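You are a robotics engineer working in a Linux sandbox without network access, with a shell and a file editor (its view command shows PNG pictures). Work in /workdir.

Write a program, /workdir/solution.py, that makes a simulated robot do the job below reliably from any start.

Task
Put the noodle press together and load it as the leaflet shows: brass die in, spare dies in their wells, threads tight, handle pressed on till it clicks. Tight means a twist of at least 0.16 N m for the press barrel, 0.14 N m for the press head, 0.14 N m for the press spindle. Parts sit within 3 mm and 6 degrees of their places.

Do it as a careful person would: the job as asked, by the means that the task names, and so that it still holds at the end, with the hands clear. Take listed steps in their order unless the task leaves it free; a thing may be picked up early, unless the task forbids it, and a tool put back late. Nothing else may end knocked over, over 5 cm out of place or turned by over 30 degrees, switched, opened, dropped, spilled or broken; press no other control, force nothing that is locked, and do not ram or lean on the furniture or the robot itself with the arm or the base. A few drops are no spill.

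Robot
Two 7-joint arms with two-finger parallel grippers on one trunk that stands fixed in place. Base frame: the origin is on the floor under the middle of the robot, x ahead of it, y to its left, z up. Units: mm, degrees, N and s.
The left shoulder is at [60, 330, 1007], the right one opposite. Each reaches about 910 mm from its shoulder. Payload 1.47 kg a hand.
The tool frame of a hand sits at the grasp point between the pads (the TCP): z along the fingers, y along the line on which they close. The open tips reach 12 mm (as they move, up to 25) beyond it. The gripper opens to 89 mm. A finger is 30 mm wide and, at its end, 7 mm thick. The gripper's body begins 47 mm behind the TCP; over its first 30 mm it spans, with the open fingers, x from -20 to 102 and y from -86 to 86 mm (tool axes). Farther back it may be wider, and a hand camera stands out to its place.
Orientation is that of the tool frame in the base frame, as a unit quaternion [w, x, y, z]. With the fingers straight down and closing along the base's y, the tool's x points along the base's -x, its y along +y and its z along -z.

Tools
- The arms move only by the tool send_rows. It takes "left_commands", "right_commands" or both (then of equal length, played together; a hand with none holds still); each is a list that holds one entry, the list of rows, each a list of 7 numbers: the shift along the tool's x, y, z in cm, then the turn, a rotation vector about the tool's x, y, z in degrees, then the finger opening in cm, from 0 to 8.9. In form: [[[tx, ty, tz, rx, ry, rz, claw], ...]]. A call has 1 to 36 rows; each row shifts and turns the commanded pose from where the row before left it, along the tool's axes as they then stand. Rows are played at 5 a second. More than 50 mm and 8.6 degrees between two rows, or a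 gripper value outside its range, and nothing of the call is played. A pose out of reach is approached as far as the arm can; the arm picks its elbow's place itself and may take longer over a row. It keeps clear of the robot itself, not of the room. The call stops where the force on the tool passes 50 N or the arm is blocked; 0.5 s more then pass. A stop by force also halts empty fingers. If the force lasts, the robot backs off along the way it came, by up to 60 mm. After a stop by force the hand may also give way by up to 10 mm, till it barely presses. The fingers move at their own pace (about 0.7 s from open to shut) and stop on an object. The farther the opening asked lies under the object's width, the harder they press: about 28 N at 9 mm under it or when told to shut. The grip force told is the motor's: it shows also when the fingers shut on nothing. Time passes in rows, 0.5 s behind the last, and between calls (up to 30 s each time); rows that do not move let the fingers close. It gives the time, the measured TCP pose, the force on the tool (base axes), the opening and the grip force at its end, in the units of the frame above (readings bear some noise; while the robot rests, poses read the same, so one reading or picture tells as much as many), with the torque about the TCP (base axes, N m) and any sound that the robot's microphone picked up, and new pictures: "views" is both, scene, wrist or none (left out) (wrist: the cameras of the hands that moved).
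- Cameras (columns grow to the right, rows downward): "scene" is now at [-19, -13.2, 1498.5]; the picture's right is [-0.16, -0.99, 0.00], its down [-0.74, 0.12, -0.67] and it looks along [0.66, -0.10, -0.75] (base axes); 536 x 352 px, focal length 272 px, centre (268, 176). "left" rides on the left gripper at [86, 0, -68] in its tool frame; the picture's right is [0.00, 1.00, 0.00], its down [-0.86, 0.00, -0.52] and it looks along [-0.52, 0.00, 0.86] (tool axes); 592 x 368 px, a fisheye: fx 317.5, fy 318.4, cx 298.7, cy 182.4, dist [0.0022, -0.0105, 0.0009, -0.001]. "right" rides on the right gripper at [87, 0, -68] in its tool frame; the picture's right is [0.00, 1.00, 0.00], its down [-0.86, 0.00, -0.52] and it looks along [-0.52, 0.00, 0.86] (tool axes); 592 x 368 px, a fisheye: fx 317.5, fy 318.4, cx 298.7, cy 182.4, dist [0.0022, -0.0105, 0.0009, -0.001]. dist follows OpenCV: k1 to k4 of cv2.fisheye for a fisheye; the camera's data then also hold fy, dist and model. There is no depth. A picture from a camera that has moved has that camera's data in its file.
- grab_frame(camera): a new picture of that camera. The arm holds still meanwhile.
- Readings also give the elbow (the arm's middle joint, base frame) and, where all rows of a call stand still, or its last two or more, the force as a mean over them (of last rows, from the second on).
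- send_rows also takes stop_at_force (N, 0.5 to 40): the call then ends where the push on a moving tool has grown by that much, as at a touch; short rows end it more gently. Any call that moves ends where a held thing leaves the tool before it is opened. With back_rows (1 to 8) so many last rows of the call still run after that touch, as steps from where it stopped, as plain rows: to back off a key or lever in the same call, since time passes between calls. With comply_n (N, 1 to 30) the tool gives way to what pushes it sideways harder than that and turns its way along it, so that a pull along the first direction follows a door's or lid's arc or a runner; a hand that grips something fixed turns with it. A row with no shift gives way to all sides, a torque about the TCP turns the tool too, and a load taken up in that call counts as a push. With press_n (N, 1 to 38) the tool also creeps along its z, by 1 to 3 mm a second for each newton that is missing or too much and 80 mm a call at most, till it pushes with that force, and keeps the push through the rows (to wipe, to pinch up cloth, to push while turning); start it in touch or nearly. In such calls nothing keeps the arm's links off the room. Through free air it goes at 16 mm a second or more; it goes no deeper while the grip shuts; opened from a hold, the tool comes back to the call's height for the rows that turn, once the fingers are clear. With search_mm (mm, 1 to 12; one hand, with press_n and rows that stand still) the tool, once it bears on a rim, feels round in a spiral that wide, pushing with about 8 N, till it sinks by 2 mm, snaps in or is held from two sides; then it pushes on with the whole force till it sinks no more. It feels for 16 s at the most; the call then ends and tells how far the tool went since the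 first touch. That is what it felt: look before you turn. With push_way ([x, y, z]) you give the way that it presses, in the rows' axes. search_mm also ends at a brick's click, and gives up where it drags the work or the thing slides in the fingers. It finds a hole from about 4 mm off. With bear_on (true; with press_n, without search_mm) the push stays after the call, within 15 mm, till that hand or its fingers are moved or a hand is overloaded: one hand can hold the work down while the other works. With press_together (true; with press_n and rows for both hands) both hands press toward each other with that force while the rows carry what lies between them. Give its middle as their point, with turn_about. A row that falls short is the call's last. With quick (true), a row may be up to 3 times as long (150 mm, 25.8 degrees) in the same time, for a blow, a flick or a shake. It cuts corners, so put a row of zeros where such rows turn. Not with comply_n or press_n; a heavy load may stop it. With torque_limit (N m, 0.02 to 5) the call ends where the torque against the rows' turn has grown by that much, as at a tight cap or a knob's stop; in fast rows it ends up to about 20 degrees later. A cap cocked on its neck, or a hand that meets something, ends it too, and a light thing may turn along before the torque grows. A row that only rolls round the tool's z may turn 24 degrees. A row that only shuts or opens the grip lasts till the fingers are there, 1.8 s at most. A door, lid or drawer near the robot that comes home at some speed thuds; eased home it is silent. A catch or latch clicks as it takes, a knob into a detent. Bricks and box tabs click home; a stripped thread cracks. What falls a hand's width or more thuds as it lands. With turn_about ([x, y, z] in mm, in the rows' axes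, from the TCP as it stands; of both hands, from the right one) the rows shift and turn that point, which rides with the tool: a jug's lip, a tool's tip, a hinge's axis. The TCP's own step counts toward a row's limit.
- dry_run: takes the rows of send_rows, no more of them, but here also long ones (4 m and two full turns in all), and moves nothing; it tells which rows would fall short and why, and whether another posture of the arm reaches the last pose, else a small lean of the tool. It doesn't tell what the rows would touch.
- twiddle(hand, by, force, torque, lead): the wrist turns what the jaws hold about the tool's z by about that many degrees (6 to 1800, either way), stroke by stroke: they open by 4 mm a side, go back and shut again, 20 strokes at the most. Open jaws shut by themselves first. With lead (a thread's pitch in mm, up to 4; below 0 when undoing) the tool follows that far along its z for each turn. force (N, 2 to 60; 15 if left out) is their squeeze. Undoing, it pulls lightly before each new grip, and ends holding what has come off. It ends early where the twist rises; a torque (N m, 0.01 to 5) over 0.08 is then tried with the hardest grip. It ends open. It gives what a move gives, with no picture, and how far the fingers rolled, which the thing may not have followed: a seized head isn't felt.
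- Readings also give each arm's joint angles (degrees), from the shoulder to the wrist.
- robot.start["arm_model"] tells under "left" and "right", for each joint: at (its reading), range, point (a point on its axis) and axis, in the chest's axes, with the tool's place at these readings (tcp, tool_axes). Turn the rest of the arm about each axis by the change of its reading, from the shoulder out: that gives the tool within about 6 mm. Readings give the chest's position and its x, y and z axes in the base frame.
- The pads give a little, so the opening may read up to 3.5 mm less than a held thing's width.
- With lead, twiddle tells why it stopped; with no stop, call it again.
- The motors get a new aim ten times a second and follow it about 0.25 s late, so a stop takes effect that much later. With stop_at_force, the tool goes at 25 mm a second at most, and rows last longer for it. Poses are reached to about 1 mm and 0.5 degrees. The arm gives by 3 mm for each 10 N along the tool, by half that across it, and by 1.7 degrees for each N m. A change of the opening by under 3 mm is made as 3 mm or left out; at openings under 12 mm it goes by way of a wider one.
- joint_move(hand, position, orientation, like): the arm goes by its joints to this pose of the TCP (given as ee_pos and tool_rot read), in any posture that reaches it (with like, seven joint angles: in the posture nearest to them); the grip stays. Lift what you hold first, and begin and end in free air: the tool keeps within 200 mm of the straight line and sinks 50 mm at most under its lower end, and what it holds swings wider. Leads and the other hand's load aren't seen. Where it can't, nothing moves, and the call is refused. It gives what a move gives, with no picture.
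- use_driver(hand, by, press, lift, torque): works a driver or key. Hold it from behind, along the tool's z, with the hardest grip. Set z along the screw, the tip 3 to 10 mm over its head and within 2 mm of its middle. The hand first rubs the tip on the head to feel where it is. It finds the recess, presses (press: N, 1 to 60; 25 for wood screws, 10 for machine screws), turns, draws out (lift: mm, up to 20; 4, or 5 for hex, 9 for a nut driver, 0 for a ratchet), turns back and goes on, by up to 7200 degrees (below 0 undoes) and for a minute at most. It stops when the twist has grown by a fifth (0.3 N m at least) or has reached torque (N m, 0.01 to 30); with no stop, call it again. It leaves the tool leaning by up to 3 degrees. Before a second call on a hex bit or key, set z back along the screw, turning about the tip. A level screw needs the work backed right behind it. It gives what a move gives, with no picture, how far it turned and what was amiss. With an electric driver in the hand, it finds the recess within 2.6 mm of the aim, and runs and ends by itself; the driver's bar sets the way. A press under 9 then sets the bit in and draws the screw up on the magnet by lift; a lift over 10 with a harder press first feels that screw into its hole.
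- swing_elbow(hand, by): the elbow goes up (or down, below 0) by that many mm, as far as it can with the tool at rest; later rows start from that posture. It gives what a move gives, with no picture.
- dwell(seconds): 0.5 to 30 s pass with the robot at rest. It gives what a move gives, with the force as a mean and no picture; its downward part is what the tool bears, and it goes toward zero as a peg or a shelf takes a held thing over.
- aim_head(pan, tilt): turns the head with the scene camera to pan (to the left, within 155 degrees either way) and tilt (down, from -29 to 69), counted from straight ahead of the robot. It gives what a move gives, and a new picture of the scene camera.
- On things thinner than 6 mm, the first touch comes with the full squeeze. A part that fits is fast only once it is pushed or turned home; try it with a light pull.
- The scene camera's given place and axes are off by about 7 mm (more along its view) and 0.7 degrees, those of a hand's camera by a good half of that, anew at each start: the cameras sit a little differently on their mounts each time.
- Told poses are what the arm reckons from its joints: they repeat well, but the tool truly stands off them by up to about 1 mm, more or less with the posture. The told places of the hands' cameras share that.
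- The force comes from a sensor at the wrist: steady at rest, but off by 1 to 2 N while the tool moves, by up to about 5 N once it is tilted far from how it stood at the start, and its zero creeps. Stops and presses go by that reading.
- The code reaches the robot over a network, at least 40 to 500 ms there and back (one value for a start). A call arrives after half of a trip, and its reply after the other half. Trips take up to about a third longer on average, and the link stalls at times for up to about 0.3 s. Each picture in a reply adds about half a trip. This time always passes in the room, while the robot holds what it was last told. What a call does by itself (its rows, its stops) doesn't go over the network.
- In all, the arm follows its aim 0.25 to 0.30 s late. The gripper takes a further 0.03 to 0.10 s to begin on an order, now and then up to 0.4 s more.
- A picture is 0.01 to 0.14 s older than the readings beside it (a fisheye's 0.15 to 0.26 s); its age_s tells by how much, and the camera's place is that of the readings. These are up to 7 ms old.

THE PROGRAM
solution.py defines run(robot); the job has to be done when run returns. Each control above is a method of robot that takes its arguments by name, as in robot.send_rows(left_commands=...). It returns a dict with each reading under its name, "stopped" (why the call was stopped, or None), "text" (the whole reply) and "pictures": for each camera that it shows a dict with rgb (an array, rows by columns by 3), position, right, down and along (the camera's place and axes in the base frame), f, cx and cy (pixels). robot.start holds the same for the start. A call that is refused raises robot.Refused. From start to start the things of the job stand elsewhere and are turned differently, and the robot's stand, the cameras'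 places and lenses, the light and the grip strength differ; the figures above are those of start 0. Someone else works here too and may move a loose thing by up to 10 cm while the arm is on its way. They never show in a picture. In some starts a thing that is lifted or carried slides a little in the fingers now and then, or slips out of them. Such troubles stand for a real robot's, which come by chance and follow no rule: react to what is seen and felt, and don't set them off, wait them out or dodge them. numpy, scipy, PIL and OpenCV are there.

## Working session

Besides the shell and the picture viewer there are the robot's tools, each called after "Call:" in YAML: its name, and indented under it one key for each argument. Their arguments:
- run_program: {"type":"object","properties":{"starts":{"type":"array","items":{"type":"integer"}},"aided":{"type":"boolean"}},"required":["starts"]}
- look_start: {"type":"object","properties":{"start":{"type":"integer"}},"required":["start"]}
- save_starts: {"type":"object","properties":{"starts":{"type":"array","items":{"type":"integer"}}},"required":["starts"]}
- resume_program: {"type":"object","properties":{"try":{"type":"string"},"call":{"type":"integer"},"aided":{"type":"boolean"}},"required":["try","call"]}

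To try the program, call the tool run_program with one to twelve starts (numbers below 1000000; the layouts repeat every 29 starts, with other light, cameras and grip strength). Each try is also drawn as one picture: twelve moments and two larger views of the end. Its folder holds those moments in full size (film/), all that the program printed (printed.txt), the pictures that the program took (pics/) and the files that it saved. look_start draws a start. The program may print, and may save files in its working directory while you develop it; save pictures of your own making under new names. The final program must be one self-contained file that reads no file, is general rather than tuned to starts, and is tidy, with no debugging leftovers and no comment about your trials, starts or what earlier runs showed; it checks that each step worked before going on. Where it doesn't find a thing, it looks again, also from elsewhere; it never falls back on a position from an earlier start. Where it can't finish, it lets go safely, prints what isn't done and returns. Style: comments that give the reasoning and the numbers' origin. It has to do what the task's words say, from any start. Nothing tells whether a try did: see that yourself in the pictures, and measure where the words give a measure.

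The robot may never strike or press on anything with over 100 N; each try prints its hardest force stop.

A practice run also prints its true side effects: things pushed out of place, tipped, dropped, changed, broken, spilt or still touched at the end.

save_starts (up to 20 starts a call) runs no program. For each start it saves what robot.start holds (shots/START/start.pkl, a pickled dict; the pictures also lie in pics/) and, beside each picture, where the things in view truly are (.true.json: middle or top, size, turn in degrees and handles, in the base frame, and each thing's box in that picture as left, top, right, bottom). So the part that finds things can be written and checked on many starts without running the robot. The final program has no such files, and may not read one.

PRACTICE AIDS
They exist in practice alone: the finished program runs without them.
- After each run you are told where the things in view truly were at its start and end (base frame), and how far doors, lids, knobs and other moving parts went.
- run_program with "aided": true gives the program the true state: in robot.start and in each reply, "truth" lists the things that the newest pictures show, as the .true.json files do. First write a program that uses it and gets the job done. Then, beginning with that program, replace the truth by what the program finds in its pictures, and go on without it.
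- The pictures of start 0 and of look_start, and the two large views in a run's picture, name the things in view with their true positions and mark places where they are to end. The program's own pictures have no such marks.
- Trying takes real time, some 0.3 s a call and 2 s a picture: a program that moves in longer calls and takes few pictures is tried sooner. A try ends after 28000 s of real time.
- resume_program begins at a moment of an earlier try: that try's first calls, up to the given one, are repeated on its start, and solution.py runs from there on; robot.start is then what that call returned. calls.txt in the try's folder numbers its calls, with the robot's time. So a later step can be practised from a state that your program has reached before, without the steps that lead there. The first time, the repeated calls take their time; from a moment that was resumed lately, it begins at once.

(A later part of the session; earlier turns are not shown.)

```bash
cd /workdir; ls; cat build.sh; wc -l new/*.py; ls runs | tail
```

```text
__pycache__
build.sh
dev
new
new_v1
new_v2
new_v3
new_v4
new_v5
pics
runs
shots
solution.py
src
src_old1
src_old2
start0
#!/bin/bash
# usage: build.sh dev|final [extra files]
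cd /workdir
mode=$1; shift
cat new/a_head.py new/c_view.py new/d_eyes.py new/b_arm.py new/e_plan.py new/f_job.py > solution.py
if [ $mode = dev ]; then cat dev/devlog.py "$@" >> solution.py; fi
python3 -m py_compile solution.py; wc -l solution.py
  374 new/a_head.py
  207 new/b_arm.py
  303 new/c_view.py
  274 new/d_eyes.py
  183 new/e_plan.py
  490 new/f_job.py
 1831 total
061_start50
061_start51
061_start52
061_start53
061_start54
062_start48
063_start52
064_start53
065_start54
066_start48
```

```bash
cd /workdir; cat new/a_head.py
```

```text
"""Assemble and load the noodle press in the order of its leaflet.

1 stand, 2 brass die, 3 barrel, 4 dough, 5 piston, 6 head, 7 spindle, 8 handle,
9 spare dies (seen from the label: black in the left well, silver in the right).

Every place is measured by laying a model of the thing over the edges in the hand cameras'
pictures; the cameras are first calibrated on the fingers and the stand.  Units are mm,
degrees, N and N m.  Heights count from the table top.
"""
from itertools import product
from typing import NamedTuple

import cv2
import numpy as np
from scipy.sparse import coo_matrix
from scipy.sparse.csgraph import dijkstra
from scipy.spatial.transform import Rotation

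UP = np.array([0.0, 0.0, 1.0])


class Trouble(Exception):
    """A step did not go as it should; it may be tried again."""


# ---------------------------------------------------------------- geometry

def unit(angle):
    return np.array([np.cos(np.radians(angle)), np.sin(np.radians(angle)), 0.0])


def bearing(v):
    return np.degrees(np.arctan2(v[..., 1], v[..., 0]))


def wrap(angle, period=360):
    return (angle + period / 2) % period - period / 2


def turned(rotvec):
    return Rotation.from_rotvec(rotvec, degrees=True).as_matrix()


def rotvec(matrix):
    return Rotation.from_matrix(matrix).as_rotvec(degrees=True)


def lattice(*axes):
    """All combinations of these values, one to a row."""
    return np.stack(np.meshgrid(*axes, indexing="ij"), -1).reshape(-1, len(axes))


def spaced(first, last, step):
    """From `first` (left out) to `last` in even steps of at most `step`."""
    return np.linspace(first, last, int(np.ceil(abs(last - first) / step - 1e-6)) + 1)[1:]


def tool(heading, lean):
    """Tool axes with a level closing line: the camera's side points to `heading`, and the
    fingertips are swung from straight down toward that side by `lean`."""
    ahead, c, s = unit(heading), np.cos(np.radians(lean)), np.sin(np.radians(lean))
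    return np.column_stack([c * ahead + s * UP, unit(heading - 90), s * ahead - c * UP])


def tip(gap):
    """How far the fingertips reach beyond the TCP; they swing on parallel links."""
    return np.interp(gap, [0, 22, 36, 46, 56, 70, 89], [24.7, 25, 24.5, 23.6, 22, 18.7, 12.3])


class Pose(NamedTuple):
    """Where a tool is."""
    p: np.ndarray
    heading: float
    lean: float

    @property
    def axes(self):
        return tool(self.heading, self.lean)

    def moved(self, shift):
        return self._replace(p=self.p + shift)

    def toward(self, other, share):
        return Pose(*(a + (b - a) * share for a, b in zip(self, other)))


class Spot(NamedTuple):
    """Where a thing is: the middle of its foot, and its own axes as columns."""
    foot: np.ndarray
    axes: np.ndarray

    @classmethod
    def at(cls, foot, way=0.0, tilt=0.0):
        """Its x points to `way`, and its top is tipped toward there by `tilt`."""
        return cls(np.asarray(foot, float), turned(way * UP) @ turned((0, tilt, 0)))

    @property
    def way(self):
        return bearing(self.axes[:, 1]) - 90

    @property
    def tilt(self):
        return np.degrees(np.arccos(np.clip(self.axes[2, 2], -1, 1)))

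    def place(self, points):
        return self.foot + np.asarray(points) @ self.axes.T

    def local(self, points):
        return (points - self.foot) @ self.axes

    def moved(self, shift):
        return self._replace(foot=self.foot + shift)

    def tubes(self, shape):
        tubes = shape.tubes.copy()
        tubes[:, :6] = self.place(tubes[:, :6].reshape(-1, 3)).reshape(-1, 6)
        return tubes


def tube(outer, low, high, inner=0.0, x=0.0, y=0.0):
    """An upright tube as a row of: one end, the other end, outer and inner radius."""
    return [x, y, low, x, y, high, outer, inner]


def extent(tubes, way):
    """How far these tubes reach along a direction."""
    axis = tubes[:, 3:6] - tubes[:, :3]
    across = np.linalg.norm(np.cross(axis, way), axis=1) / np.linalg.norm(axis, axis=1)
    return (np.maximum(tubes[:, :3] @ way, tubes[:, 3:6] @ way) + tubes[:, 6] * across).max()


# ---------------------------------------------------------------- the press and its parts

class Part(NamedTuple):
    name: str
    height: float
    width: float        # between the pads
    band: tuple         # the heights between which it has that width
    low: float          # at the press no finger may reach below this height over its foot
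    rim: float          # height of the opening that its foot enters
    rest: float         # height of its foot when the hand has put it in
    home: float         # height of its foot in the finished press
    lies: tuple         # the tilts at which it can lie when it has fallen
    pitch: float = 0    # of its right-hand thread
    tight: float = 0    # twist that the task asks for
    sunk: float = 0     # how deep it lies in something, once it has fallen


# In the leaflet's order.  `low` keeps the fingers off the rim that the part enters, off the
# head's disc and off the spindle's holder.  Dough and piston slide the last way by themselves.
PARTS = {row[0]: Part(*row) for row in [
    ("brass die", 18, 46, (0, 18), 4.5, 60, 56, 52, (90,)),
    ("barrel", 90, 54, (11, 90), 52, 60, 58, 52, (94, 180), 3, 0.16),
    ("dough", 44, 43, (0, 44), 24, 142, 121, 70, (90,)),
    ("piston", 24, 46, (0, 24), 11, 142, 133, 114, (90,)),
    ("head", 32, 34, (14, 32), 15.5, 142, 139, 133, (129, 180), 3, 0.14),
    ("spindle", 76, 22, (49, 64), 40, 166, 158, 138, (84,), 4, 0.14),
    ("handle", 20, 26, (0, 20), 3, 214, 203, 202, (90,)),
    ("black die", 18, 46, (0, 18), 4, 16.5, 13, 13, (90,)),
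    ("silver die", 18, 46, (0, 18), 4, 16.5, 13, 13, (90,)),
]}
# In the stand's own axes: x away from the label's side, y to the left.
WELLS = {"black die": (-11.8, 69.9), "silver die": (-11.8, -69.9)}
PLATE = (61.6, 101.5, 10.8)     # half depth, half length, height
LABEL = (-51.0, 7.0, 38.3)      # middle, half depth, half length
LEAFLET = (210.0, 265.0, 20.0)  # half width, height, and how far its front leans back


class Shape(NamedTuple):
    tubes: np.ndarray
    plate: bool = False

    @property
    def middle(self):
        return self.tubes[:, 5].max() / 2 * UP


# The edges as the cameras see them; chamfers take up to 2 mm off the true sizes.
SHAPES = {name: Shape(np.array(tubes, float), name == "stand") for name, tubes in {
    "stand": [tube(39.3, 45, 51.3, 18.5), tube(26.9, 51.3, 59.5, 24.1),
              *(tube(25.6, 13.6, 14.1, 0, *well) for well in WELLS.values())],
    "holder": [tube(20.5, 0, 3.4), tube(14.3, 3.4, 17, 6)],
    **{f"{kind} die": [tube(23, 1.5, 16.5), tube(21.6, 16.5, 18)] for kind in ("brass", "silver", "black")},
    "barrel": [tube(32, 0, 10.4, 28), tube(26.3, 10.4, 88.5, 23.8)],
    "dough": [tube(20.8, 0, 42)],
    "piston": [tube(22.6, 0, 22)],
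    "head": [tube(30.8, 0, 12.5), tube(15.7, 12.5, 30.6), tube(8.8, 30.6, 31, 6.4)],
    "spindle": [tube(5.5, 0, 49), tube(10.6, 49, 62.9), tube(4.4, 62.9, 74.2)],
    "handle": [tube(13, 1, 19), tube(12, 19, 20),
               *([s * 18.8, 0, 10, s * 54.3, 0, 10, 9.4, 0] for s in (-1, 1))],
}.items()}

# How a thing looks from above: the share of its edges that shows clearly, and its brightness,
# greenness and blueness as logarithms against the table's wood.
LOOKS = {
    "holder": (0.65, -0.73, -0.17, -0.17),
    "brass die": (0.75, -0.47, -0.04, -0.33),
    "silver die": (0.75, 0.28, 0.16, 0.47),
    "black die": (0.86, -0.68, 0.16, 0.46),
    "barrel": (0.63, -0.38, 0.03, 0.10),
    "dough": (0.65, 0.17, 0.11, 0.28),
    "piston": (0.87, -0.28, -0.70, -0.51),
    "head": (0.75, -0.70, 0.64, 0.71),
    "spindle": (0.40, -0.36, 0.07, 0.24),
    "handle": (0.55, -0.41, -0.16, -0.20),
}


def resting(name, under, way, tilt):
    """The spot of a thing that rests with its middle over the point `under`."""
    spot = Spot.at(np.zeros(3), way, tilt)
    rise = extent(spot.tubes(SHAPES[name]), -UP) + 0.5 if tilt else 0   # 0.5 for the chamfers
    return spot.moved(under - spot.place(SHAPES[name].middle) * (1, 1, 0) + rise * UP)


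class Hold(NamedTuple):
    """How a part sits in the hand: it is upright when the tool leans by `lean`, the middle of
    its foot is at `foot` in tool axes, and its x is turned by `skew` from the heading."""
    part: Part
    lean: float
    foot: np.ndarray
    skew: float = 0.0

    @classmethod
    def planned(cls, part, lean, first=0, last=0):
        """The hold in which the pads cover most of the part's band, nearest to its middle, or None.
        The fingers stay above `low`, and off what the part rests on at its first and its last tilt;
        the part stays off the palm."""
        end, up = tip(part.width), tool(0, lean)[2]
        tubes = Spot(np.zeros(3), tool(0, lean).T).tubes(SHAPES[part.name])
        middles = lattice(np.arange(-30, 30.1, 0.5), [0], end + np.arange(-35, 15, 0.5))
        feet = middles - np.mean(part.band) * up
        x, _, z = (feet[:, None] + np.linspace(*part.band, 15)[:, None] * up).T
        cover = np.sqrt(np.clip(np.min([15 - np.abs(x), end - z, z - end + 35], axis=0), 0, 15)).mean(0)
        cover *= 1 - np.linalg.norm(middles - (0, 0, end - 17), axis=1) / 1000
        corners = lattice((-15, 15), [0], (end, end - 45))
        cover *= (corners @ up).min() - feet @ up >= part.low
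        for tilt, clear in ((first, 1.5 + part.sunk), (last, 1.5)):
            down = -tool(0, lean - tilt)[2]
            cover *= (corners @ down).max() + clear <= feet @ down + extent(tubes, down)
        cover *= extent(tubes, -UP) - feet[:, 2] < 42
        enough = cover.max() * np.ptp(part.band) > 10       # as 6 mm of it, 3 mm inside the pad
        return cls(part, lean, feet[cover.argmax()]) if enough else None

    def pose(self, foot, heading, tilt=0.0):
        """The tool's pose that has the foot at `foot` and the top tipped toward the heading."""
        return Pose(foot - tool(heading, self.lean - tilt) @ self.foot, heading, self.lean - tilt)

    def spot(self, hand):
        """The part's spot, from the tool's."""
        return Spot(hand.place(self.foot), hand.axes @ tool(0, self.lean).T @ turned(self.skew * UP))

    def measured(self, hand, spot):
        """The hold that has the part at `spot`; the jaws centre it between them."""
        axes = hand.axes.T @ spot.axes
        lean = self.lean + wrap(np.degrees(np.arctan2(axes[0, 2], -axes[2, 2])) - self.lean)
        skew = bearing(tool(0, lean) @ axes[:, 0]) if self.part.name == "handle" else 0.0
        return Hold(self.part, lean, hand.local(spot.foot) * (1, 0, 1), wrap(skew, 180))

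    def balls(self):
        """The part as balls (x, y, z, radius) in tool axes."""
        spot, balls = self.spot(Spot(np.zeros(3), np.eye(3))), []
        for row in spot.tubes(SHAPES[self.part.name]):
            a, b, radius = row[:3], row[3:6], min(row[6], 8)
            ring = np.array([unit(angle)[:2] for angle in range(0, 360, 60)]) @ np.linalg.svd([b - a])[2][1:]
            inset = (b - a) * min(radius / np.linalg.norm(b - a), 0.5)
            balls += [[*(end + (row[6] - radius) * out), radius + 1]
                      for end in (a + inset, b - inset) for out in (ring if row[6] > 11 else ring[:1] * 0)]
        return np.array(balls)


def hand_balls(gap):
    """The hand as balls (x, y, z, radius) in tool axes: fingers, links, body, camera, wrist."""
    half, end = gap / 2, tip(gap)
    side = [(x, half + r, end - back, r) for x in (-11.5, 0, 11.5)
            for back, r in ((3.5, 3.5), (14, 6), (26, 6), (38, 7))]
    side += [(0, half + 18, end - 55, 15), (0, max(half + 32, 46), -54, 16)]
    side += [(0, 26, z, r) for z, r in ((-76, 30), (-105, 34), (-130, 37))]
    side += [(-45, 10, -92, 14), (-45, 10, -112, 14), (0, 14, -172, 40)]
    middle = [(93, 0, -82, 21), (60, 0, -110, 14), (0, 0, -205, 48), (0, 0, -255, 70)]
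    return np.array(side + [(x, -y, z, r) for x, y, z, r in side] + middle, float)


class Bench:
    """What is known of the table: the things on it, and how far the press has grown."""

    def __init__(self):
        self.table = 735.0      # only a first guess; the calibration measures it
        self.stand = None
        self.leaflet = None     # the middle of its lower front edge, with x pointing behind it
        self.loose = {}         # the spots of what lies about
        self.fitted = {}        # the spots of the parts that are in, in the stand's axes

    def point(self, x, y, height=0.0):
        return np.array([x, y, self.table + height])

    def level(self, table):
        shift = (table - self.table) * UP
        self.table, self.stand = table, self.stand.moved(shift)
        self.loose = {name: spot.moved(shift) for name, spot in self.loose.items()}

    def target(self, name, height):
        return self.stand.place((*WELLS.get(name, (0, 0)), height))

    def fit(self, name, height, way=0.0):
        self.fitted[name] = Spot.at((*WELLS.get(name, (0, 0)), height), way - self.stand.way)
        self.loose.pop(name, None)

    def press(self):
        """The stand with all that is screwed to it."""
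        return Shape(np.vstack([SHAPES["stand"].tubes] + [
            spot.tubes(SHAPES[name]) for name, spot in self.fitted.items() if PARTS[name].pitch]), True)

    def tubes(self, *skip):
        """All that is round, but for the things named."""
        tubes = [np.zeros((0, 8))]
        tubes += [spot.tubes(SHAPES[name]) for name, spot in self.loose.items() if name not in skip]
        if self.stand is not None:
            tubes += [self.stand.tubes(Shape(spot.tubes(SHAPES[name])))
                      for name, spot in self.fitted.items() if not PARTS[name].pitch and name not in skip]
            if "stand" not in skip:
                tubes.append(self.stand.tubes(self.press()))
        return np.vstack(tubes)

    def astray(self, name):
        """How far a loose part is from its place."""
        home = self.target(name, PARTS[name].home)
        return np.linalg.norm(self.loose[name].foot - home) if name in self.loose else np.inf

    def in_holder(self, spot):
        return "holder" in self.loose and np.linalg.norm(spot.foot - self.loose["holder"].foot) < 6 and spot.tilt < 1

    def floor(self, point):
        """The height of what a thing at this point lies on."""
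        on_plate = (np.abs(self.stand.local(point))[:2] < PLATE[:2]).all()
        return self.table + on_plate * (PLATE[2] + 1)

    def settled(self, name, spot):
        """The nearest spot at which a part rests flat."""
        middle = spot.place(SHAPES[name].middle)
        tilt = min((0, 180, *PARTS[name].lies), key=lambda tilt: abs(tilt - spot.tilt))
        way = bearing(spot.axes[:, 2]) if tilt % 180 else spot.way
        return resting(name, np.r_[middle[:2], self.floor(middle)], way, tilt)

    def room(self, points, *skip):
        """The distance from each point to the nearest thing on the table, up to 110 mm."""
        room = np.full(len(points), 110.0)
        tubes = self.tubes(*skip)
        if self.stand is not None:
            tubes = np.vstack([tubes, self.stand.tubes(Shape(np.array([tube(40, 0, 45)])))])    # its legs
            beyond = np.abs(self.stand.local(points)) - PLATE - UP
            room = np.minimum(room, np.linalg.norm(np.maximum(beyond, 0), axis=1) + np.minimum(beyond.max(1), 0))
        middles, halves = (tubes[:, :3] + tubes[:, 3:6]) / 2, (tubes[:, 3:6] - tubes[:, :3]) / 2
        for middle, half, radius in zip(middles, halves, tubes[:, 6]):
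            length, offset = np.linalg.norm(half), points - middle
            square = np.einsum("ij,ij->i", offset, offset)
            near = np.flatnonzero(square < (room + length + radius + 2) ** 2)
            along = offset[near] @ half / length
            beside, over = np.sqrt(np.abs(square[near] - along ** 2)) - radius - 0.5, np.abs(along) - length - 1
            gap = np.where(np.minimum(beside, over) > 0, np.hypot(beside, over), np.maximum(beside, over))
            room[near] = np.minimum(room[near], gap)
        if self.leaflet is not None:
            (x, y, z), (half, height, slope) = self.leaflet.local(points).T, LEAFLET
            front = z * np.sin(np.radians(slope)) - x * np.cos(np.radians(slope))
            room = np.minimum(room, np.max([front, np.abs(y) - half - 10, z - height], axis=0))
        return room

    def clearance(self, pose, balls, *skip):
        """The least distance from these balls to the things, for each place in `pose`.  The table
        counts only for the hand's bulk: fingers and load are meant to come down to it."""
        centres = np.atleast_2d(pose.p)[:, None] + balls[:, :3] @ pose.axes.T
        room = self.room(centres.reshape(-1, 3), *skip).reshape(centres.shape[:2])
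        room = np.where(balls[:, 3] > 10, np.minimum(room, centres[..., 2] - self.table), room)
        return (room - balls[:, 3]).min(1)
```

```bash
cd /workdir; cat new/c_view.py
```

```text
# ---------------------------------------------------------------- pictures

SEEN = 0.3      # a likeness halfway between a thing's and that of the bare table


def hidden(points, eye, tubes):
    """Which points have one of these tubes between them and the eye."""
    length = np.linalg.norm(tubes[:, 3:6] - tubes[:, :3], axis=1)
    axis = (tubes[:, 3:6] - tubes[:, :3]) / length[:, None]
    start, ray = points[:, None] - tubes[:, :3], (eye - points)[:, None]
    h, dh = (start * axis).sum(2), (ray * axis).sum(2) + 1e-9
    start, ray = start - h[..., None] * axis, ray - dh[..., None] * axis
    # The tubes are shrunk by 0.2 mm, so that they do not hide their own edges.
    first, last = np.sort(np.clip([(0.2 - h) / dh, (length - 0.2 - h) / dh], 0, 1), axis=0)
    a, b, c = (ray * ray).sum(2) + 1e-9, (start * ray).sum(2), (start * start).sum(2)
    near, enter, leave = (np.sqrt(np.abs(c + 2 * b * t + a * t * t))
                          for t in (np.clip(-b / a, first, last), first, last))
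    solid = (tubes[:, 7] == 0) | (np.maximum(enter, leave) > tubes[:, 7] + 0.2)
    return ((last > first) & (near < tubes[:, 6] - 0.2) & solid).any(1)


def dotted(a, b, spacing):
    """Points along a line, each with the line's direction."""
    a, b = np.array(a, float), np.array(b, float)
    length = np.linalg.norm(b - a)
    count = max(1, int(length / spacing))
    share = (np.arange(count)[:, None] + 0.5) / count
    return np.hstack([a + (b - a) * share, np.tile((b - a) / length, (count, 1))])


def outline(shape, eye, spacing):
    """The edges that a shape shows to `eye`, all in its own axes: points with their directions."""
    edges = []
    for *ends, outer, inner in shape.tubes:
        a, b = np.reshape(ends, (2, 3))
        axis = (b - a) / np.linalg.norm(b - a)
        front = eye - a - (eye - a) @ axis * axis + 1e-9
        distance = np.linalg.norm(front)
        front = front / distance
        side = np.cross(axis, front)
        for end, radius in product((a, b), (outer, inner)):
            angle = np.linspace(0, 2 * np.pi, int(2 * np.pi * radius / spacing), endpoint=False)
            c, s = np.cos(angle)[:, None], np.sin(angle)[:, None]
            edges.append(np.hstack([end + radius * (c * front + s * side), c * side - s * front]))
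        if distance > outer:
            c = outer / distance
            for s in (-1, 1):
                flank = outer * (c * front + s * np.sqrt(1 - c * c) * side)
                edges.append(dotted(a + flank, b + flank, spacing))
    if shape.plate:
        square = np.array([(1, 1), (-1, 1), (-1, -1), (1, -1), (1, 1)])
        plate, label = square * PLATE[:2], square * LABEL[1:] + (LABEL[0], 0)
        for a, b in zip(plate, plate[1:]):
            # A side that faces the eye ends at its rounded lower edge, 4 mm off the table.
            z = 4 if (eye[:2] - a) @ (a + b) > 0 else PLATE[2]
            edges.append(dotted((*a, z), (*b, z), spacing))
        edges += [dotted((*a, PLATE[2] + 0.5), (*b, PLATE[2] + 0.5), spacing)
                  for a, b in zip(label, label[1:])]
    edges = np.vstack(edges)
    return edges[~hidden(edges[:, :3], eye, shape.tubes)]


def finger_edges(gap):
    """The edges of both fingers that the hand's camera sees against the table, in tool axes."""
    lines = [((-14.1, -0.2, -33), (-14.1, -0.2, -3)), ((-12, -0.2, -1.4), (12, -0.2, -1.4)),
             ((15, 3, -1.3), (15, 6, -1.3)), ((15, 7.2, -2), (15, 7.2, -15)),
             ((15, 9.7, -20), (15, 9.7, -35))]
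    ends = np.array(lines) + (0, gap / 2, tip(gap))
    return np.vstack([dotted(*(pair * (1, s, 1)), 0.7) for pair in ends for s in (-1, 1)])


class View:
    """A picture of a hand's camera."""
    # Where the camera is told to sit in tool axes, and its right, down and along as columns.
    SEAT = np.array([86.3, 0, -67.4])
    AXES = np.array([[0, -0.8557, -0.5175], [1, 0, 0], [0, -0.5175, 0.8557]])
    # Brightness and two colour contrasts: brass and dough differ from wood more in hue.
    CHANNELS = np.array([[1 / 3, 1 / 3, 1 / 3], [1.2, -1.2, 0], [0.4, 0.4, -0.8]], np.float32)

    def __init__(self, picture, tcp, gap, mount):
        self.picture, self.gap = picture, gap
        self.told = np.column_stack([picture[key] for key in ("right", "down", "along")])
        self.hand = Spot(tcp, self.told @ self.AXES.T)
        self.rgb = picture["rgb"].astype(np.float32)
        self.wood = np.median(self.rgb[:240:4, 60:-60:4].reshape(-1, 3), axis=0)
        self.sharp = cv2.GaussianBlur(self.rgb @ self.CHANNELS.T, (0, 0), 0.7)
        self.mounted(mount)

    def mounted(self, mount):
        """Set the camera's shift and turn against its told seat."""
        self.eye = self.hand.place(self.SEAT) + self.told @ mount[:3]
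        self.frame = self.told @ turned(mount[3:])
        self.kept = {}

    def project(self, points):
        """Pixels as complex numbers, by the fisheye model of OpenCV."""
        lens = self.picture
        x, y, z = np.moveaxis((points - self.eye) @ self.frame, -1, 0)
        r = np.hypot(x, y) + 1e-9
        angle = np.arctan2(r, z)
        bent = angle * np.polyval([*lens["dist"][::-1], 1], np.minimum(angle, 1.3) ** 2) / r
        return lens["cx"] + lens["f"] * bent * x + 1j * (lens["cy"] + lens["fy"] * bent * y)

    @staticmethod
    def sample(image, pixels):
        pixels = np.atleast_2d(pixels)
        return cv2.remap(image, np.float32(pixels.real), np.float32(pixels.imag), cv2.INTER_LINEAR)

    def free(self):
        """1 in the picture, 0 on the fingers and their links."""
        if "free" not in self.kept:
            self.kept["free"] = free = np.ones(self.rgb.shape[:2], np.float32)
            boxes = [(16, (-1, 8), (-18, 0)), (16, (-1, 11), (-42, -16)),
                     (17, (2, 22), (-58, -38)), (17, (4, 45), (-85, -56))]
            for (x, ys, zs), s in product(boxes, (-1, 1)):
                corners = (lattice((-x, x), ys, zs) + (0, self.gap / 2, tip(self.gap))) * (1, s, 1)
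                pixels = self.project(self.hand.place(corners))
                cv2.fillConvexPoly(free, cv2.convexHull(np.int32(np.c_[pixels.real, pixels.imag])), 0)
        return self.kept["free"]

    def tints(self, points):
        """Brightness, greenness and blueness at these points, as logarithms against the wood that
        fills most of the picture: that takes out light and colour cast.  Unseen ones are masked."""
        pixels = self.project(points)
        tints = np.log((self.sample(self.rgb, pixels) + 15) / (self.wood + 15))
        tints = tints @ np.array([[1 / 3, -1, -1], [1 / 3, 1, 0], [1 / 3, 0, 1]])
        return np.ma.array(tints, mask=np.dstack([self.sample(self.free(), pixels) < 0.99] * 3))

    def field(self, blur, masked):
        """For each pixel the direction of its edge, as a doubled angle whose size goes to 1 from
        a contrast of about a tenth on; then a 1 to count the pixel."""
        if (blur, masked) not in self.kept:
            smooth = cv2.GaussianBlur(self.sharp, (0, 0), blur)
            dy, dx = np.gradient(smooth, axis=(0, 1))
            faint = 0.04 * (smooth[..., 0] + 30) / np.hypot(blur, 1)
            square = ((dx + 1j * dy) ** 2).sum(2) / ((dx * dx + dy * dy).sum(2) + faint ** 2)
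            field = np.float32(np.dstack([square.real, square.imag, np.ones(square.shape)]))
            self.kept[blur, masked] = field * self.free()[..., None] if masked else field
        return self.kept[blur, masked]

    def traced(self, edges, spot):
        """The pixels of these edge points, and the directions across the edges there."""
        pixels = self.project(spot.place(edges[:, :3]))
        along = self.project(spot.place(edges[:, :3] + 0.1 * edges[:, 3:])) - pixels
        return pixels, 1j * along / (np.abs(along) + 1e-9)

    def agreement(self, edges, spot, shifts, blur, masked):
        """For each shift of a thing: the summed agreement of the picture's edge directions with
        these edges (1 along, -1 across), and how many of them are in sight."""
        pixels, across = self.traced(edges, spot)
        world = spot.place(edges[:, :3])
        # Exact for the edges' middle, and to first order for the others against it.
        middle = world.mean(0)
        slope = np.array([self.project(world + step) - pixels for step in np.eye(3)])
        common = self.project(middle + shifts) - self.project(middle)
        found = self.sample(self.field(blur, masked),
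                            pixels + common[:, None] + shifts @ (slope - slope.mean(1)[:, None]))
        double = np.complex64(across ** 2)
        return found[..., 0] @ double.real + found[..., 1] @ double.imag, found[..., 2].sum(1)

    def visible(self, shape, spot, others, spacing, fingers=True):
        """The edges of a thing that neither the tubes `others` nor the fingers hide, and how
        many there would be without them.  What is between the fingers is in front of them."""
        edges = outline(shape, spot.local(self.eye), spacing)
        world = spot.place(edges[:, :3])
        seen = ~hidden(world, self.eye, others)
        if fingers:
            pixels, free = self.project(world), self.free()
            between = np.abs(self.hand.local(world)[:, 1]) < self.gap / 2 + 1
            seen &= np.where(between, self.sample(np.ones_like(free), pixels)[0], self.sample(free, pixels)[0]) > 0.99
        return edges[seen], len(edges)

    def snap(self, edges, spot, reach):
        """For each edge point the strongest edge of the picture within `reach` pixels across it:
        the points that have one, its pixels and the directions across."""
        pixels, across = self.traced(edges, spot)
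        if not len(edges):
            return edges[:, :3], pixels, across
        steps = np.arange(-reach - 1, reach + 1.01, 0.5)
        profile = sum(self.sample(self.sharp, pixels[:, None] + (steps + 1j * aside) * across[:, None])
                      for aside in (-1.2, 0, 1.2)) / 3
        strength = np.linalg.norm(np.gradient(profile, axis=1), axis=2)
        strength /= profile[..., 0].mean(1, keepdims=True) + 30
        peak = np.zeros(strength.shape, bool)
        peak[:, 1:-1] = (strength[:, 1:-1] >= strength[:, :-2]) & (strength[:, 1:-1] > strength[:, 2:])
        # All clear edges count alike, so that the nearest of them is taken.
        weight = peak * np.minimum(strength, 0.08) * np.exp(-0.5 * (steps / (0.7 * reach)) ** 2)
        best = np.clip(weight.argmax(1), 1, len(steps) - 2)
        a, b, c = (strength[np.arange(len(best)), best + k] for k in (-1, 0, 1))
        offset = steps[best] + 0.25 * (a - c) / np.minimum(a - 2 * b + c, -1e-9)
        good = (weight.max(1) > 0) & (b > 0.012)    # above the wood's grain
        return edges[good, :3], (pixels + offset * across)[good], across[good]


def fit(scene, spread, reaches, found=None):
    """The numbers x, within about `spread` of zero, that lay models on the pictures' edges.
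    `scene(x)` lists (view, function that gives the edges, spot).  Each round pairs the edges
    anew within its reach, but the first one may be given its pairs."""
    spread = np.array(spread, float)
    x = np.zeros(len(spread))
    for reach in reaches:
        found = found or [view.snap(edges(), spot, reach) for view, edges, spot in scene(x)]

        def misses(x):
            return np.concatenate([((view.project(spot.place(points)) - pixels) * across.conj()).real
                                   for (view, _, spot), (points, pixels, across) in zip(scene(x), found)])

        for _ in range(3):      # Gauss-Newton with Cauchy's weights, which ignore wrong pairs
            miss = misses(x)
            slope = np.array([(misses(x + 0.01 * step) - miss) / 0.01 for step in np.eye(len(x))])
            weighted = slope / (1 + (4 * miss / reach) ** 2)
            x = x - np.linalg.solve(weighted @ slope.T + np.diag(spread ** -2),
                                    weighted @ miss + x / spread ** 2)
        found = None
    return x


class Sight(NamedTuple):
    """A shape, the pictures that it is sought in, and the tubes that may hide it."""
    shape: Shape
    views: list
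    others: np.ndarray

    def likeness(self, spot):
        """How well the pictures show it there (up to 1), and how many pictures' worth of it is in
        sight.  The 0.15 keeps a mere sliver from scoring."""
        total = count = 0.0
        for view in self.views:
            edges, whole = view.visible(self.shape, spot, self.others, 2.0)
            if len(edges):
                total += view.agreement(edges, spot, np.zeros((1, 3)), 1.0, False)[0][0] / whole
                count += len(edges) / whole
        return total / (count + 0.15), count

    def evidence(self, spot):
        """How much of the pictures' edges it explains there, counting what is likelier than not
        to be its own.  By likeness alone, the side of a thing that has the fewest edges would win."""
        edges = [view.visible(self.shape, spot, self.others, 2.0)[0] for view in self.views]
        return sum(view.agreement(own, spot, np.zeros((1, 3)), 1.0, False)[0][0] - SEEN * len(own)
                   for view, own in zip(self.views, edges) if len(own))

    def scores(self, spots, shifts):
        """The rough likeness of each of these spots with each of these shifts."""
        total, count = np.zeros((2, len(spots), len(shifts)))
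        wide = np.abs(shifts).max() > 20    # then the fingers hide other edges at each shift
        for (i, spot), view in product(enumerate(spots), self.views):
            edges, whole = view.visible(self.shape, spot, self.others[:0] if wide else self.others, 3.5, not wide)
            if len(edges):
                agree, seen = view.agreement(edges, spot, shifts, 1.5, wide)
                total[i] += agree / whole
                count[i] += seen / whole
        return total / (count + 0.15)

    def search(self, spots, shifts, less=0):
        """The best of these spots with the best of these shifts, and its score."""
        scores = self.scores(spots, shifts) - less
        i, j = np.unravel_index(scores.argmax(), scores.shape)
        return spots[i].moved(shifts[j]), scores[i, j]

    def near(self, place):
        """With only the four pictures that show this place best."""
        return self._replace(views=sorted(self.views, key=lambda view: np.linalg.norm(view.eye - place))[:4])

    def stepped(self, spot, shift, turn):
        """The spot, shifted and then turned about its middle by a rotation vector."""
        axes = turned(turn) @ spot.axes
        return Spot(spot.place(self.shape.middle) + shift - axes @ self.shape.middle, axes)

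    def refine(self, spot, spread):
        """The spot, fitted in x, y, z, turn and, if `spread` goes on, tip about x and y.
        `spread` tells how far each is to be expected."""
        free = np.flatnonzero(spread)

        def placed(x):
            step = np.zeros(6)
            step[free] = x
            return self.stepped(spot, step[:3], step[[4, 5, 3]])

        def scene(x):
            at = placed(x)
            return [(view, lambda view=view: view.visible(self.shape, at, self.others, 1.5)[0], at)
                    for view in self.views]

        return placed(fit(scene, np.array(spread)[free], (4, 2.5, 2)))

    def track(self, spot, span, spread, turns=(0,)):
        """Search level within `span`, at each of these turns, then refine."""
        steps = np.linspace(-span, span, 2 * min(span, 14) + 1)
        spots = [self.stepped(spot, 0, turn * UP) for turn in turns]
        return self.refine(self.search(spots, lattice(steps, steps, [0]))[0], spread)

    def tint(self, spot):
        """Its colour.  Points inside it lie within its outline from any side.  Glare
        bleaches the metal parts, so the brighter half of the pictures is left out."""
        cloud = lattice(np.linspace(0.25, 0.75, 3), *[np.linspace(-0.45, 0.45, 5)] * 2)
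        points = np.vstack([t[:3] + cloud[:, :1] * (t[3:6] - t[:3])
                            + t[6] * cloud[:, 1:] @ np.linalg.svd([t[3:6] - t[:3]])[2][1:]
                            for t in spot.tubes(self.shape) if np.linalg.norm(t[3:6] - t[:3]) > 3])
        each = [np.ma.compress_rows(view.tints(points)[0]) for view in self.views]
        each = sorted(tuple(np.median(tints, axis=0)) for tints in each if len(tints) > 8)
        return np.median(each[:(len(each) + 1) // 2], axis=0) if each else np.zeros(3)
```

```bash
cd /workdir; cat new/d_eyes.py
```

```text
def stamp(image, cell, pattern, ways):
    """Where on a map, and turned to which of `ways`, a pattern fits best: (score, row, column, way).
    The pattern is a sum of boxes (middle x, half x, half y, weight)."""
    size = int(max(np.hypot(abs(x) + dx, dy) for x, dx, dy, _ in pattern) / cell)
    around = lattice(*[np.arange(-size, size + 1) * cell] * 2, [0])
    best = []
    for way in ways:
        x, y, _ = (around @ turned(way * UP)).T
        kernel = sum(weight * ((np.abs(x - middle) < dx) & (np.abs(y) < dy))
                     for middle, dx, dy, weight in pattern).reshape(2 * size + 1, -1)
        scores = cv2.filter2D(np.float32(image), -1, kernel / kernel[kernel > 0].sum(),
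                              borderType=cv2.BORDER_CONSTANT)
        best.append((scores.max(), *np.unravel_index(scores.argmax(), scores.shape), way))
    return max(best)


class Eyes:
    """Keeps the bench up to date from pictures."""
    CELL = 3.0      # of the chart, which covers all of the table that the hands reach
    XS, YS = np.arange(400, 1100, CELL), np.arange(-720, 720, CELL)

    def __init__(self, bench):
        self.bench = bench
        self.fallen = set()     # parts that need not be upright on the table any more
        self.before = {}        # for each part: the last survey's views and spots from before it was taken

    # ---- the cameras ----

    @staticmethod
    def seat(views):
        """A camera's shift from its told seat, by where it sees its own fingers."""
        shifts = lattice(np.arange(-8, 8.1), np.arange(-8, 8.1), np.arange(-12, 12.1, 1.5))
        scores = sum(view.agreement(finger_edges(view.gap)[::3], view.hand, -shifts @ view.told.T, 2, False)[0]
                     for view in views)

        def mount(x):
            return np.r_[shifts[scores.argmax()] + x, 0, 0, 0]

        def scene(x):
            for view in views:
                view.mounted(mount(x))
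            return [(view, lambda view=view: finger_edges(view.gap), view.hand) for view in views]

        x = fit(scene, (5, 5, 5), (5, 3, 2))
        scene(x)
        return mount(x)

    def calibrate(self, views, mount):
        """The camera's mount and the stand's spot that suit the fingers and the stand in all of
        these views.  The spreads are those that the robot's description gives."""
        shape, stand, others = self.bench.press(), self.bench.stand, self.bench.tubes("stand")
        found = []
        for view in views:
            sight = Sight(shape, [view], others)
            own = sight.track(stand, 12, (3, 3, 3, 1))
            if sight.likeness(own)[0] < SEEN + 0.1:
                raise Trouble("the stand is no longer where it was")
            found += [view.snap(view.visible(shape, own, others, 2)[0], own, 2),
                      view.snap(finger_edges(view.gap), view.hand, 2)]

        def scene(x):
            at, rows = Spot.at(stand.foot + x[6:9], stand.way + x[9]), []
            for view in views:
                view.mounted(mount + x[:6])
                rows += [(view, lambda view=view: view.visible(shape, at, others, 2)[0], at),
                         (view, lambda view=view: finger_edges(view.gap), view.hand)]
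            return rows

        x = fit(scene, (3, 3, 3, 0.5, 0.5, 0.5, 5, 5, 5, 1), (12, 3, 2, 2), found)
        at = scene(x)[0][2]
        if min(Sight(shape, [view], others).likeness(at)[0] for view in views) < SEEN + 0.1:
            raise Trouble("the views of the stand do not agree")
        return mount + x[:6], at

    # ---- the whole table ----

    def survey(self, views):
        """The pictures are laid on the table's plane; their median is a chart of its colours."""
        bench = self.bench
        points = lattice(self.XS, self.YS, [bench.table + 7]).reshape(len(self.XS), len(self.YS), 3)
        chart = np.ma.median(np.ma.stack([view.tints(points) for view in views]), axis=0).filled(0)
        points = points - 7 * UP

        # The leaflet is a white card, so a long straight border between wood and white.  The
        # near part of the chart is left out, since the table's edge looks much the same.
        score, *cell, way = stamp(np.sign(chart[..., 2] - 0.15) * (points[..., 0] > 580), self.CELL,
                                  [(15, 15, LEAFLET[0], 1), (-15, 15, LEAFLET[0], -1)], range(-45, 46))
        bench.leaflet = Spot.at(points[tuple(cell)], way) if score > 1.2 else None      # of at most 2

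        # The stand is a green plate with wood all round it and a pale label on one side.
        sight = Sight(bench.press(), views, np.zeros((0, 8)))
        _, *cell, way = stamp(chart[..., 1] > 0.35, self.CELL, [
            (0, PLATE[0] + 12, PLATE[1] + 12, -1), (0, *PLATE[:2], 2), (*LABEL, -2)], range(-180, 180, 3))
        guesses = [Spot.at(points[tuple(cell)], way)] + [bench.stand] * (bench.stand is not None)
        stand = max((sight.track(guess, 8, (3, 3, 0, 3)) for guess in guesses),
                    key=lambda spot: sight.likeness(spot)[0])
        if sight.likeness(stand)[0] < SEEN:
            raise Trouble("the stand is not to be seen")
        bench.stand = stand

        # Whatever else stands out from the wood around it may be a part.
        ground = cv2.medianBlur(np.uint8(np.clip(chart * 100 + 128, 0, 255)), 45) / 100 - 1.28
        relief = cv2.GaussianBlur(np.linalg.norm((chart - ground) * (0.6, 1, 1), axis=2), (0, 0), 2)
        peaks = points[(relief == cv2.dilate(relief, np.ones((15, 15)))) & (relief > 0.08)]
        self.find_parts(views, peaks[(peaks[:, 0] > 470) & (peaks[:, 0] < 1000)])
        self.before.update({name: (views, list(bench.loose.values())) for name in LOOKS if name not in self.fallen})

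    def past(self, name, sight, spot):
        """A part on its side shows little more than straight lines, as do the label and the table's edge.
        So what could be taken for it before it fell is counted against it, unless a part stood there."""
        views, stood = self.before.get(name, ([], []))
        middle = spot.place(sight.shape.middle)
        bare = all(np.linalg.norm((middle - other.foot)[:2]) > sight.shape.middle[2] + 40 for other in stood)
        return sight._replace(views=views if bare and 45 < spot.tilt < 150 else [])

    def rate(self, name, sight, spot):
        """About 1 for a thing that shows its usual share of edges and has its usual colour."""
        usual, *colour = LOOKS[name]
        off = np.linalg.norm((sight.tint(spot) - colour) * (0.5, 1, 1)) / (0.7 + np.linalg.norm(colour))
        old = max(self.past(name, sight, spot).likeness(spot)[0], 0)
        return min((sight.likeness(spot)[0] - old) / usual, 1) - 1.4 * off

    def find_parts(self, views, places):
        bench, kept = self.bench, {}
        for name, spot in bench.loose.items():
            sight = Sight(SHAPES[name], views, bench.tubes(name))
            spot = sight.track(spot, 5, (2, 2, 0, 3 * self.oblong(name, spot)))
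            if self.rate(name, sight, spot) > 0.5:
                kept[name] = spot
        bench.loose = kept
        wanted = [name for name in LOOKS if name not in kept and name not in bench.fitted]
        places = list(places[bench.room(places + 8 * UP) > 0])
        # The stand drowns on the chart whatever has fallen on or beside it.
        beside = list(bench.stand.place(np.vstack([lattice((-95, -32, 32, 95), range(-130, 131, 65), [0]),
                                                   lattice((-30, 30), (-68, 0, 68), [PLATE[2] + 1])])))

        found, others = [], bench.tubes()
        shifts = lattice(*[np.arange(-36, 37, 3.0)] * 2, [0])   # a peak may lie at a part's end
        for name in wanted:
            fallen, sight = name in self.fallen, Sight(SHAPES[name], views, others)
            tilts = (0, *PARTS[name].lies) if fallen else (0,)
            if name == "spindle":   # with one end on the stand's plate, it leans by up to 18 degrees
                tilts = (*tilts, 66, 102) * fallen
            for place, tilt in product(places + beside * fallen, tilts):
                ways = range(0, 360, 12) if tilt % 180 else range(0, 180, 12) if name == "handle" else [0]
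                spots = [resting(name, place, way, tilt) for way in ways]
                old = self.past(name, sight, spots[0]).near(place).scores(spots, shifts)
                spot, rough = sight.near(place).search(spots, shifts, np.maximum(old, 0))
                if rough > 0.4 * LOOKS[name][0]:
                    spot = sight.refine(spot, (3, 3, 3 * fallen, 5 * self.oblong(name, spot)))
                    found.append((self.rate(name, sight, spot), name, spot))
        # The surest first; nothing can lie where something else has been found.
        best = {}
        for score, name, spot in sorted(found, key=lambda row: -row[0]):
            if score > 0.2 and name not in best and bench.room(spot.place([SHAPES[name].middle]))[0] > 4:
                best[name], bench.loose[name] = score, spot

        # The spindle stands in its holder, and a part may have fallen onto its own opening.
        for name in wanted:
            spots = [bench.loose["holder"]] if name == "spindle" and "holder" in bench.loose else []
            if name in self.fallen:
                part = PARTS[name]
                heights = [part.rest if part.pitch else part.home] + [part.rim] * (name not in WELLS)
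                spots += [Spot.at(bench.target(name, height)) for height in heights]
            for spot in spots:
                sight = Sight(SHAPES[name], views, bench.tubes(name))
                spot = sight.track(spot, 5, (2, 2, 0, 5 * self.oblong(name, spot)),
                                   range(0, 180, 12) if name == "handle" else [0])
                score = self.rate(name, sight, spot)
                if score > best.get(name, 0.2):
                    best[name], bench.loose[name] = score, spot

    # ---- single things, from close by ----

    @staticmethod
    def oblong(name, spot):
        """Whether it can be seen which way the thing points."""
        return name == "handle" or 1 < spot.tilt < 179

    def locate(self, view, name, span):
        """A loose part's spot, and its likeness there."""
        spot, shape = self.bench.loose[name], SHAPES[name]
        oblong = self.oblong(name, spot)
        if name == "spindle" and self.bench.in_holder(spot):
            shape = Shape(np.vstack([shape.tubes, SHAPES["holder"].tubes]))     # which shows better
        sight = Sight(shape, [view], self.bench.tubes(name, "holder"))
        # The wide search keeps a part that has been moved a little from passing for one that has not.
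        spots = [sight.track(spot, reach, (3, 3, 0, 5 * oblong), range(-42, 43, 7) if oblong else [0])
                 for reach in {min(span, 6), span}]
        return max(((spot, sight.likeness(spot)[0]) for spot in spots), key=lambda row: row[1])

    def refit(self, view, hold=None):
        """Measure the press anew, from where the hand works on it."""
        bench = self.bench
        others = bench.tubes("stand")
        if hold is not None:
            others = np.vstack([others, hold.spot(view.hand).tubes(SHAPES[hold.part.name])])
        sight = Sight(bench.press(), [view], others)
        stand = sight.track(bench.stand, 8, (3, 3, 0, 1))
        if sight.likeness(stand)[0] < SEEN:
            raise Trouble("the press is no longer where it was")
        bench.stand = stand

    def slide(self, view, hold):
        """The hold as it is now.  One picture tells nothing of depth, so this rests on a part
        sliding downward; what is under 2.5 mm is the picture's own doubt, and is left to touch."""
        name, spot = hold.part.name, hold.spot(view.hand)
        sight = Sight(SHAPES[name], [view], np.zeros((0, 8)))
        found = sight.refine(sight.search([spot], np.arange(-17, 4, 0.5)[:, None] * UP)[0], (0, 0, 3))
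        # What lies below the part is round too, so the new place has to show it clearly better.
        better = sight.likeness(found)[0] > max(SEEN, sight.likeness(spot)[0] + 0.08)
        return hold.measured(view.hand, found) if better and spot.foot[2] - found.foot[2] > 2.5 else hold

    def study(self, views, name):
        """Measure a fallen part in all its freedoms, since it may lean on something."""
        bench, shape, spot = self.bench, SHAPES[name], self.bench.loose[name]
        sight = Sight(shape, views, bench.tubes(name, "holder"))
        turns = range(-90, 91, 10) if self.oblong(name, spot) else [0]
        spot = sight.track(spot, 10, (3, 3, 3, 5 * self.oblong(name, spot)), turns)
        tips = [tip * unit(way) for tip in range(0, 181, 15)
                for way in spaced(0, 360, 16 / (np.sin(np.radians(tip)) + 0.04))]
        shifts = lattice(*[np.arange(-10.5, 11, 1.5)] * 2, np.arange(-20, 20.1, 2))
        rough = sorted((sight.search([sight.stepped(spot, 0, tip)], shifts)[0] for tip in tips), key=sight.evidence)
        spot = max((sight.refine(start, (3, 3, 3, 3, 8, 8)) for start in [spot] + rough[-15:]), key=sight.evidence)
        if sight.likeness(spot)[0] < 0.5 * LOOKS[name][0]:
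            raise Trouble(f"the {name} is no longer where it was")
        middle, top = spot.place(shape.middle), self.top(views, name, spot)
        tilt = np.degrees(np.arccos(top[2]))
        spot = Spot.at(middle - shape.middle[2] * top, bearing(top), tilt)
        flat = bench.settled(name, spot)
        off = (middle - flat.place(shape.middle))[2]
        # Tilts are good to 8 degrees, heights to 3 mm.
        bench.loose[name] = spot if abs(tilt - flat.tilt) > 8 else flat.moved(off * (abs(off) > 4) * UP)

    def top(self, views, name, spot):
        """Where the top of a part points that has this outline.  Only the threaded ones show it."""
        bar, _, top = spot.axes.T
        if name != "handle":
            return top if PARTS[name].pitch else top * np.sign(top[2])
        if abs(bar[2]) > 0.7:       # on its end, it is as it was set down
            return top * np.sign(top @ self.bench.loose[name].axes[:, 2])
        # The hub's top is plain.  Rolled onto its side, the handle is dealt with as if upside down.
        face = np.mean([self.face(view, spot.place((0, 0, 10)) + 10 * UP, 7)[0] for view in views])
        return (UP - bar[2] * bar) / np.linalg.norm(bar[:2]) * (1 if abs(top[2]) > 0.7 and face < 0.085 else -1)

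    @staticmethod
    def face(view, top, half):
        """How spotted and how red the level square round this point is."""
        steps = np.arange(-half, half + 0.1, 0.5)
        tints = view.tints(top + lattice(steps, steps, [0]).reshape(len(steps), -1, 3)).data
        light = cv2.GaussianBlur(tints[..., 0], (0, 0), 1.5)
        return np.std(light - cv2.GaussianBlur(light, (0, 0), 6)), -np.median(tints[..., 1])

    def seated(self, view, name):
        """Whether a part is seen in its place.  An empty opening is as round as the part, so its
        face has to tell: dies have holes, the piston is red, and none is green like the stand.
        The bounds lie about midway between the faces that they tell apart."""
        bench, part = self.bench, PARTS[name]
        bench.fitted.pop(name, None)
        spot = Spot.at(bench.target(name, part.home))
        sight = Sight(SHAPES[name], [view], bench.tubes(name))
        found = sight.track(spot, 6, (2, 2, 0, 0))
        spotted, red = self.face(view, found.foot + part.height * UP, 13)
        if (sight.likeness(found)[0] < 0.5 * LOOKS[name][0] or red < -0.3
                or (spotted > 0.038, red > 0.1) != (name.endswith("die"), name == "piston")):
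            return False
        # Tubes centre their parts; a shallow well may not.  The task allows 3 mm.
        if name in WELLS and np.linalg.norm(found.foot - spot.foot) > 2.5:
            bench.loose[name] = found
            return False
        bench.fit(name, part.home)
        return True
```

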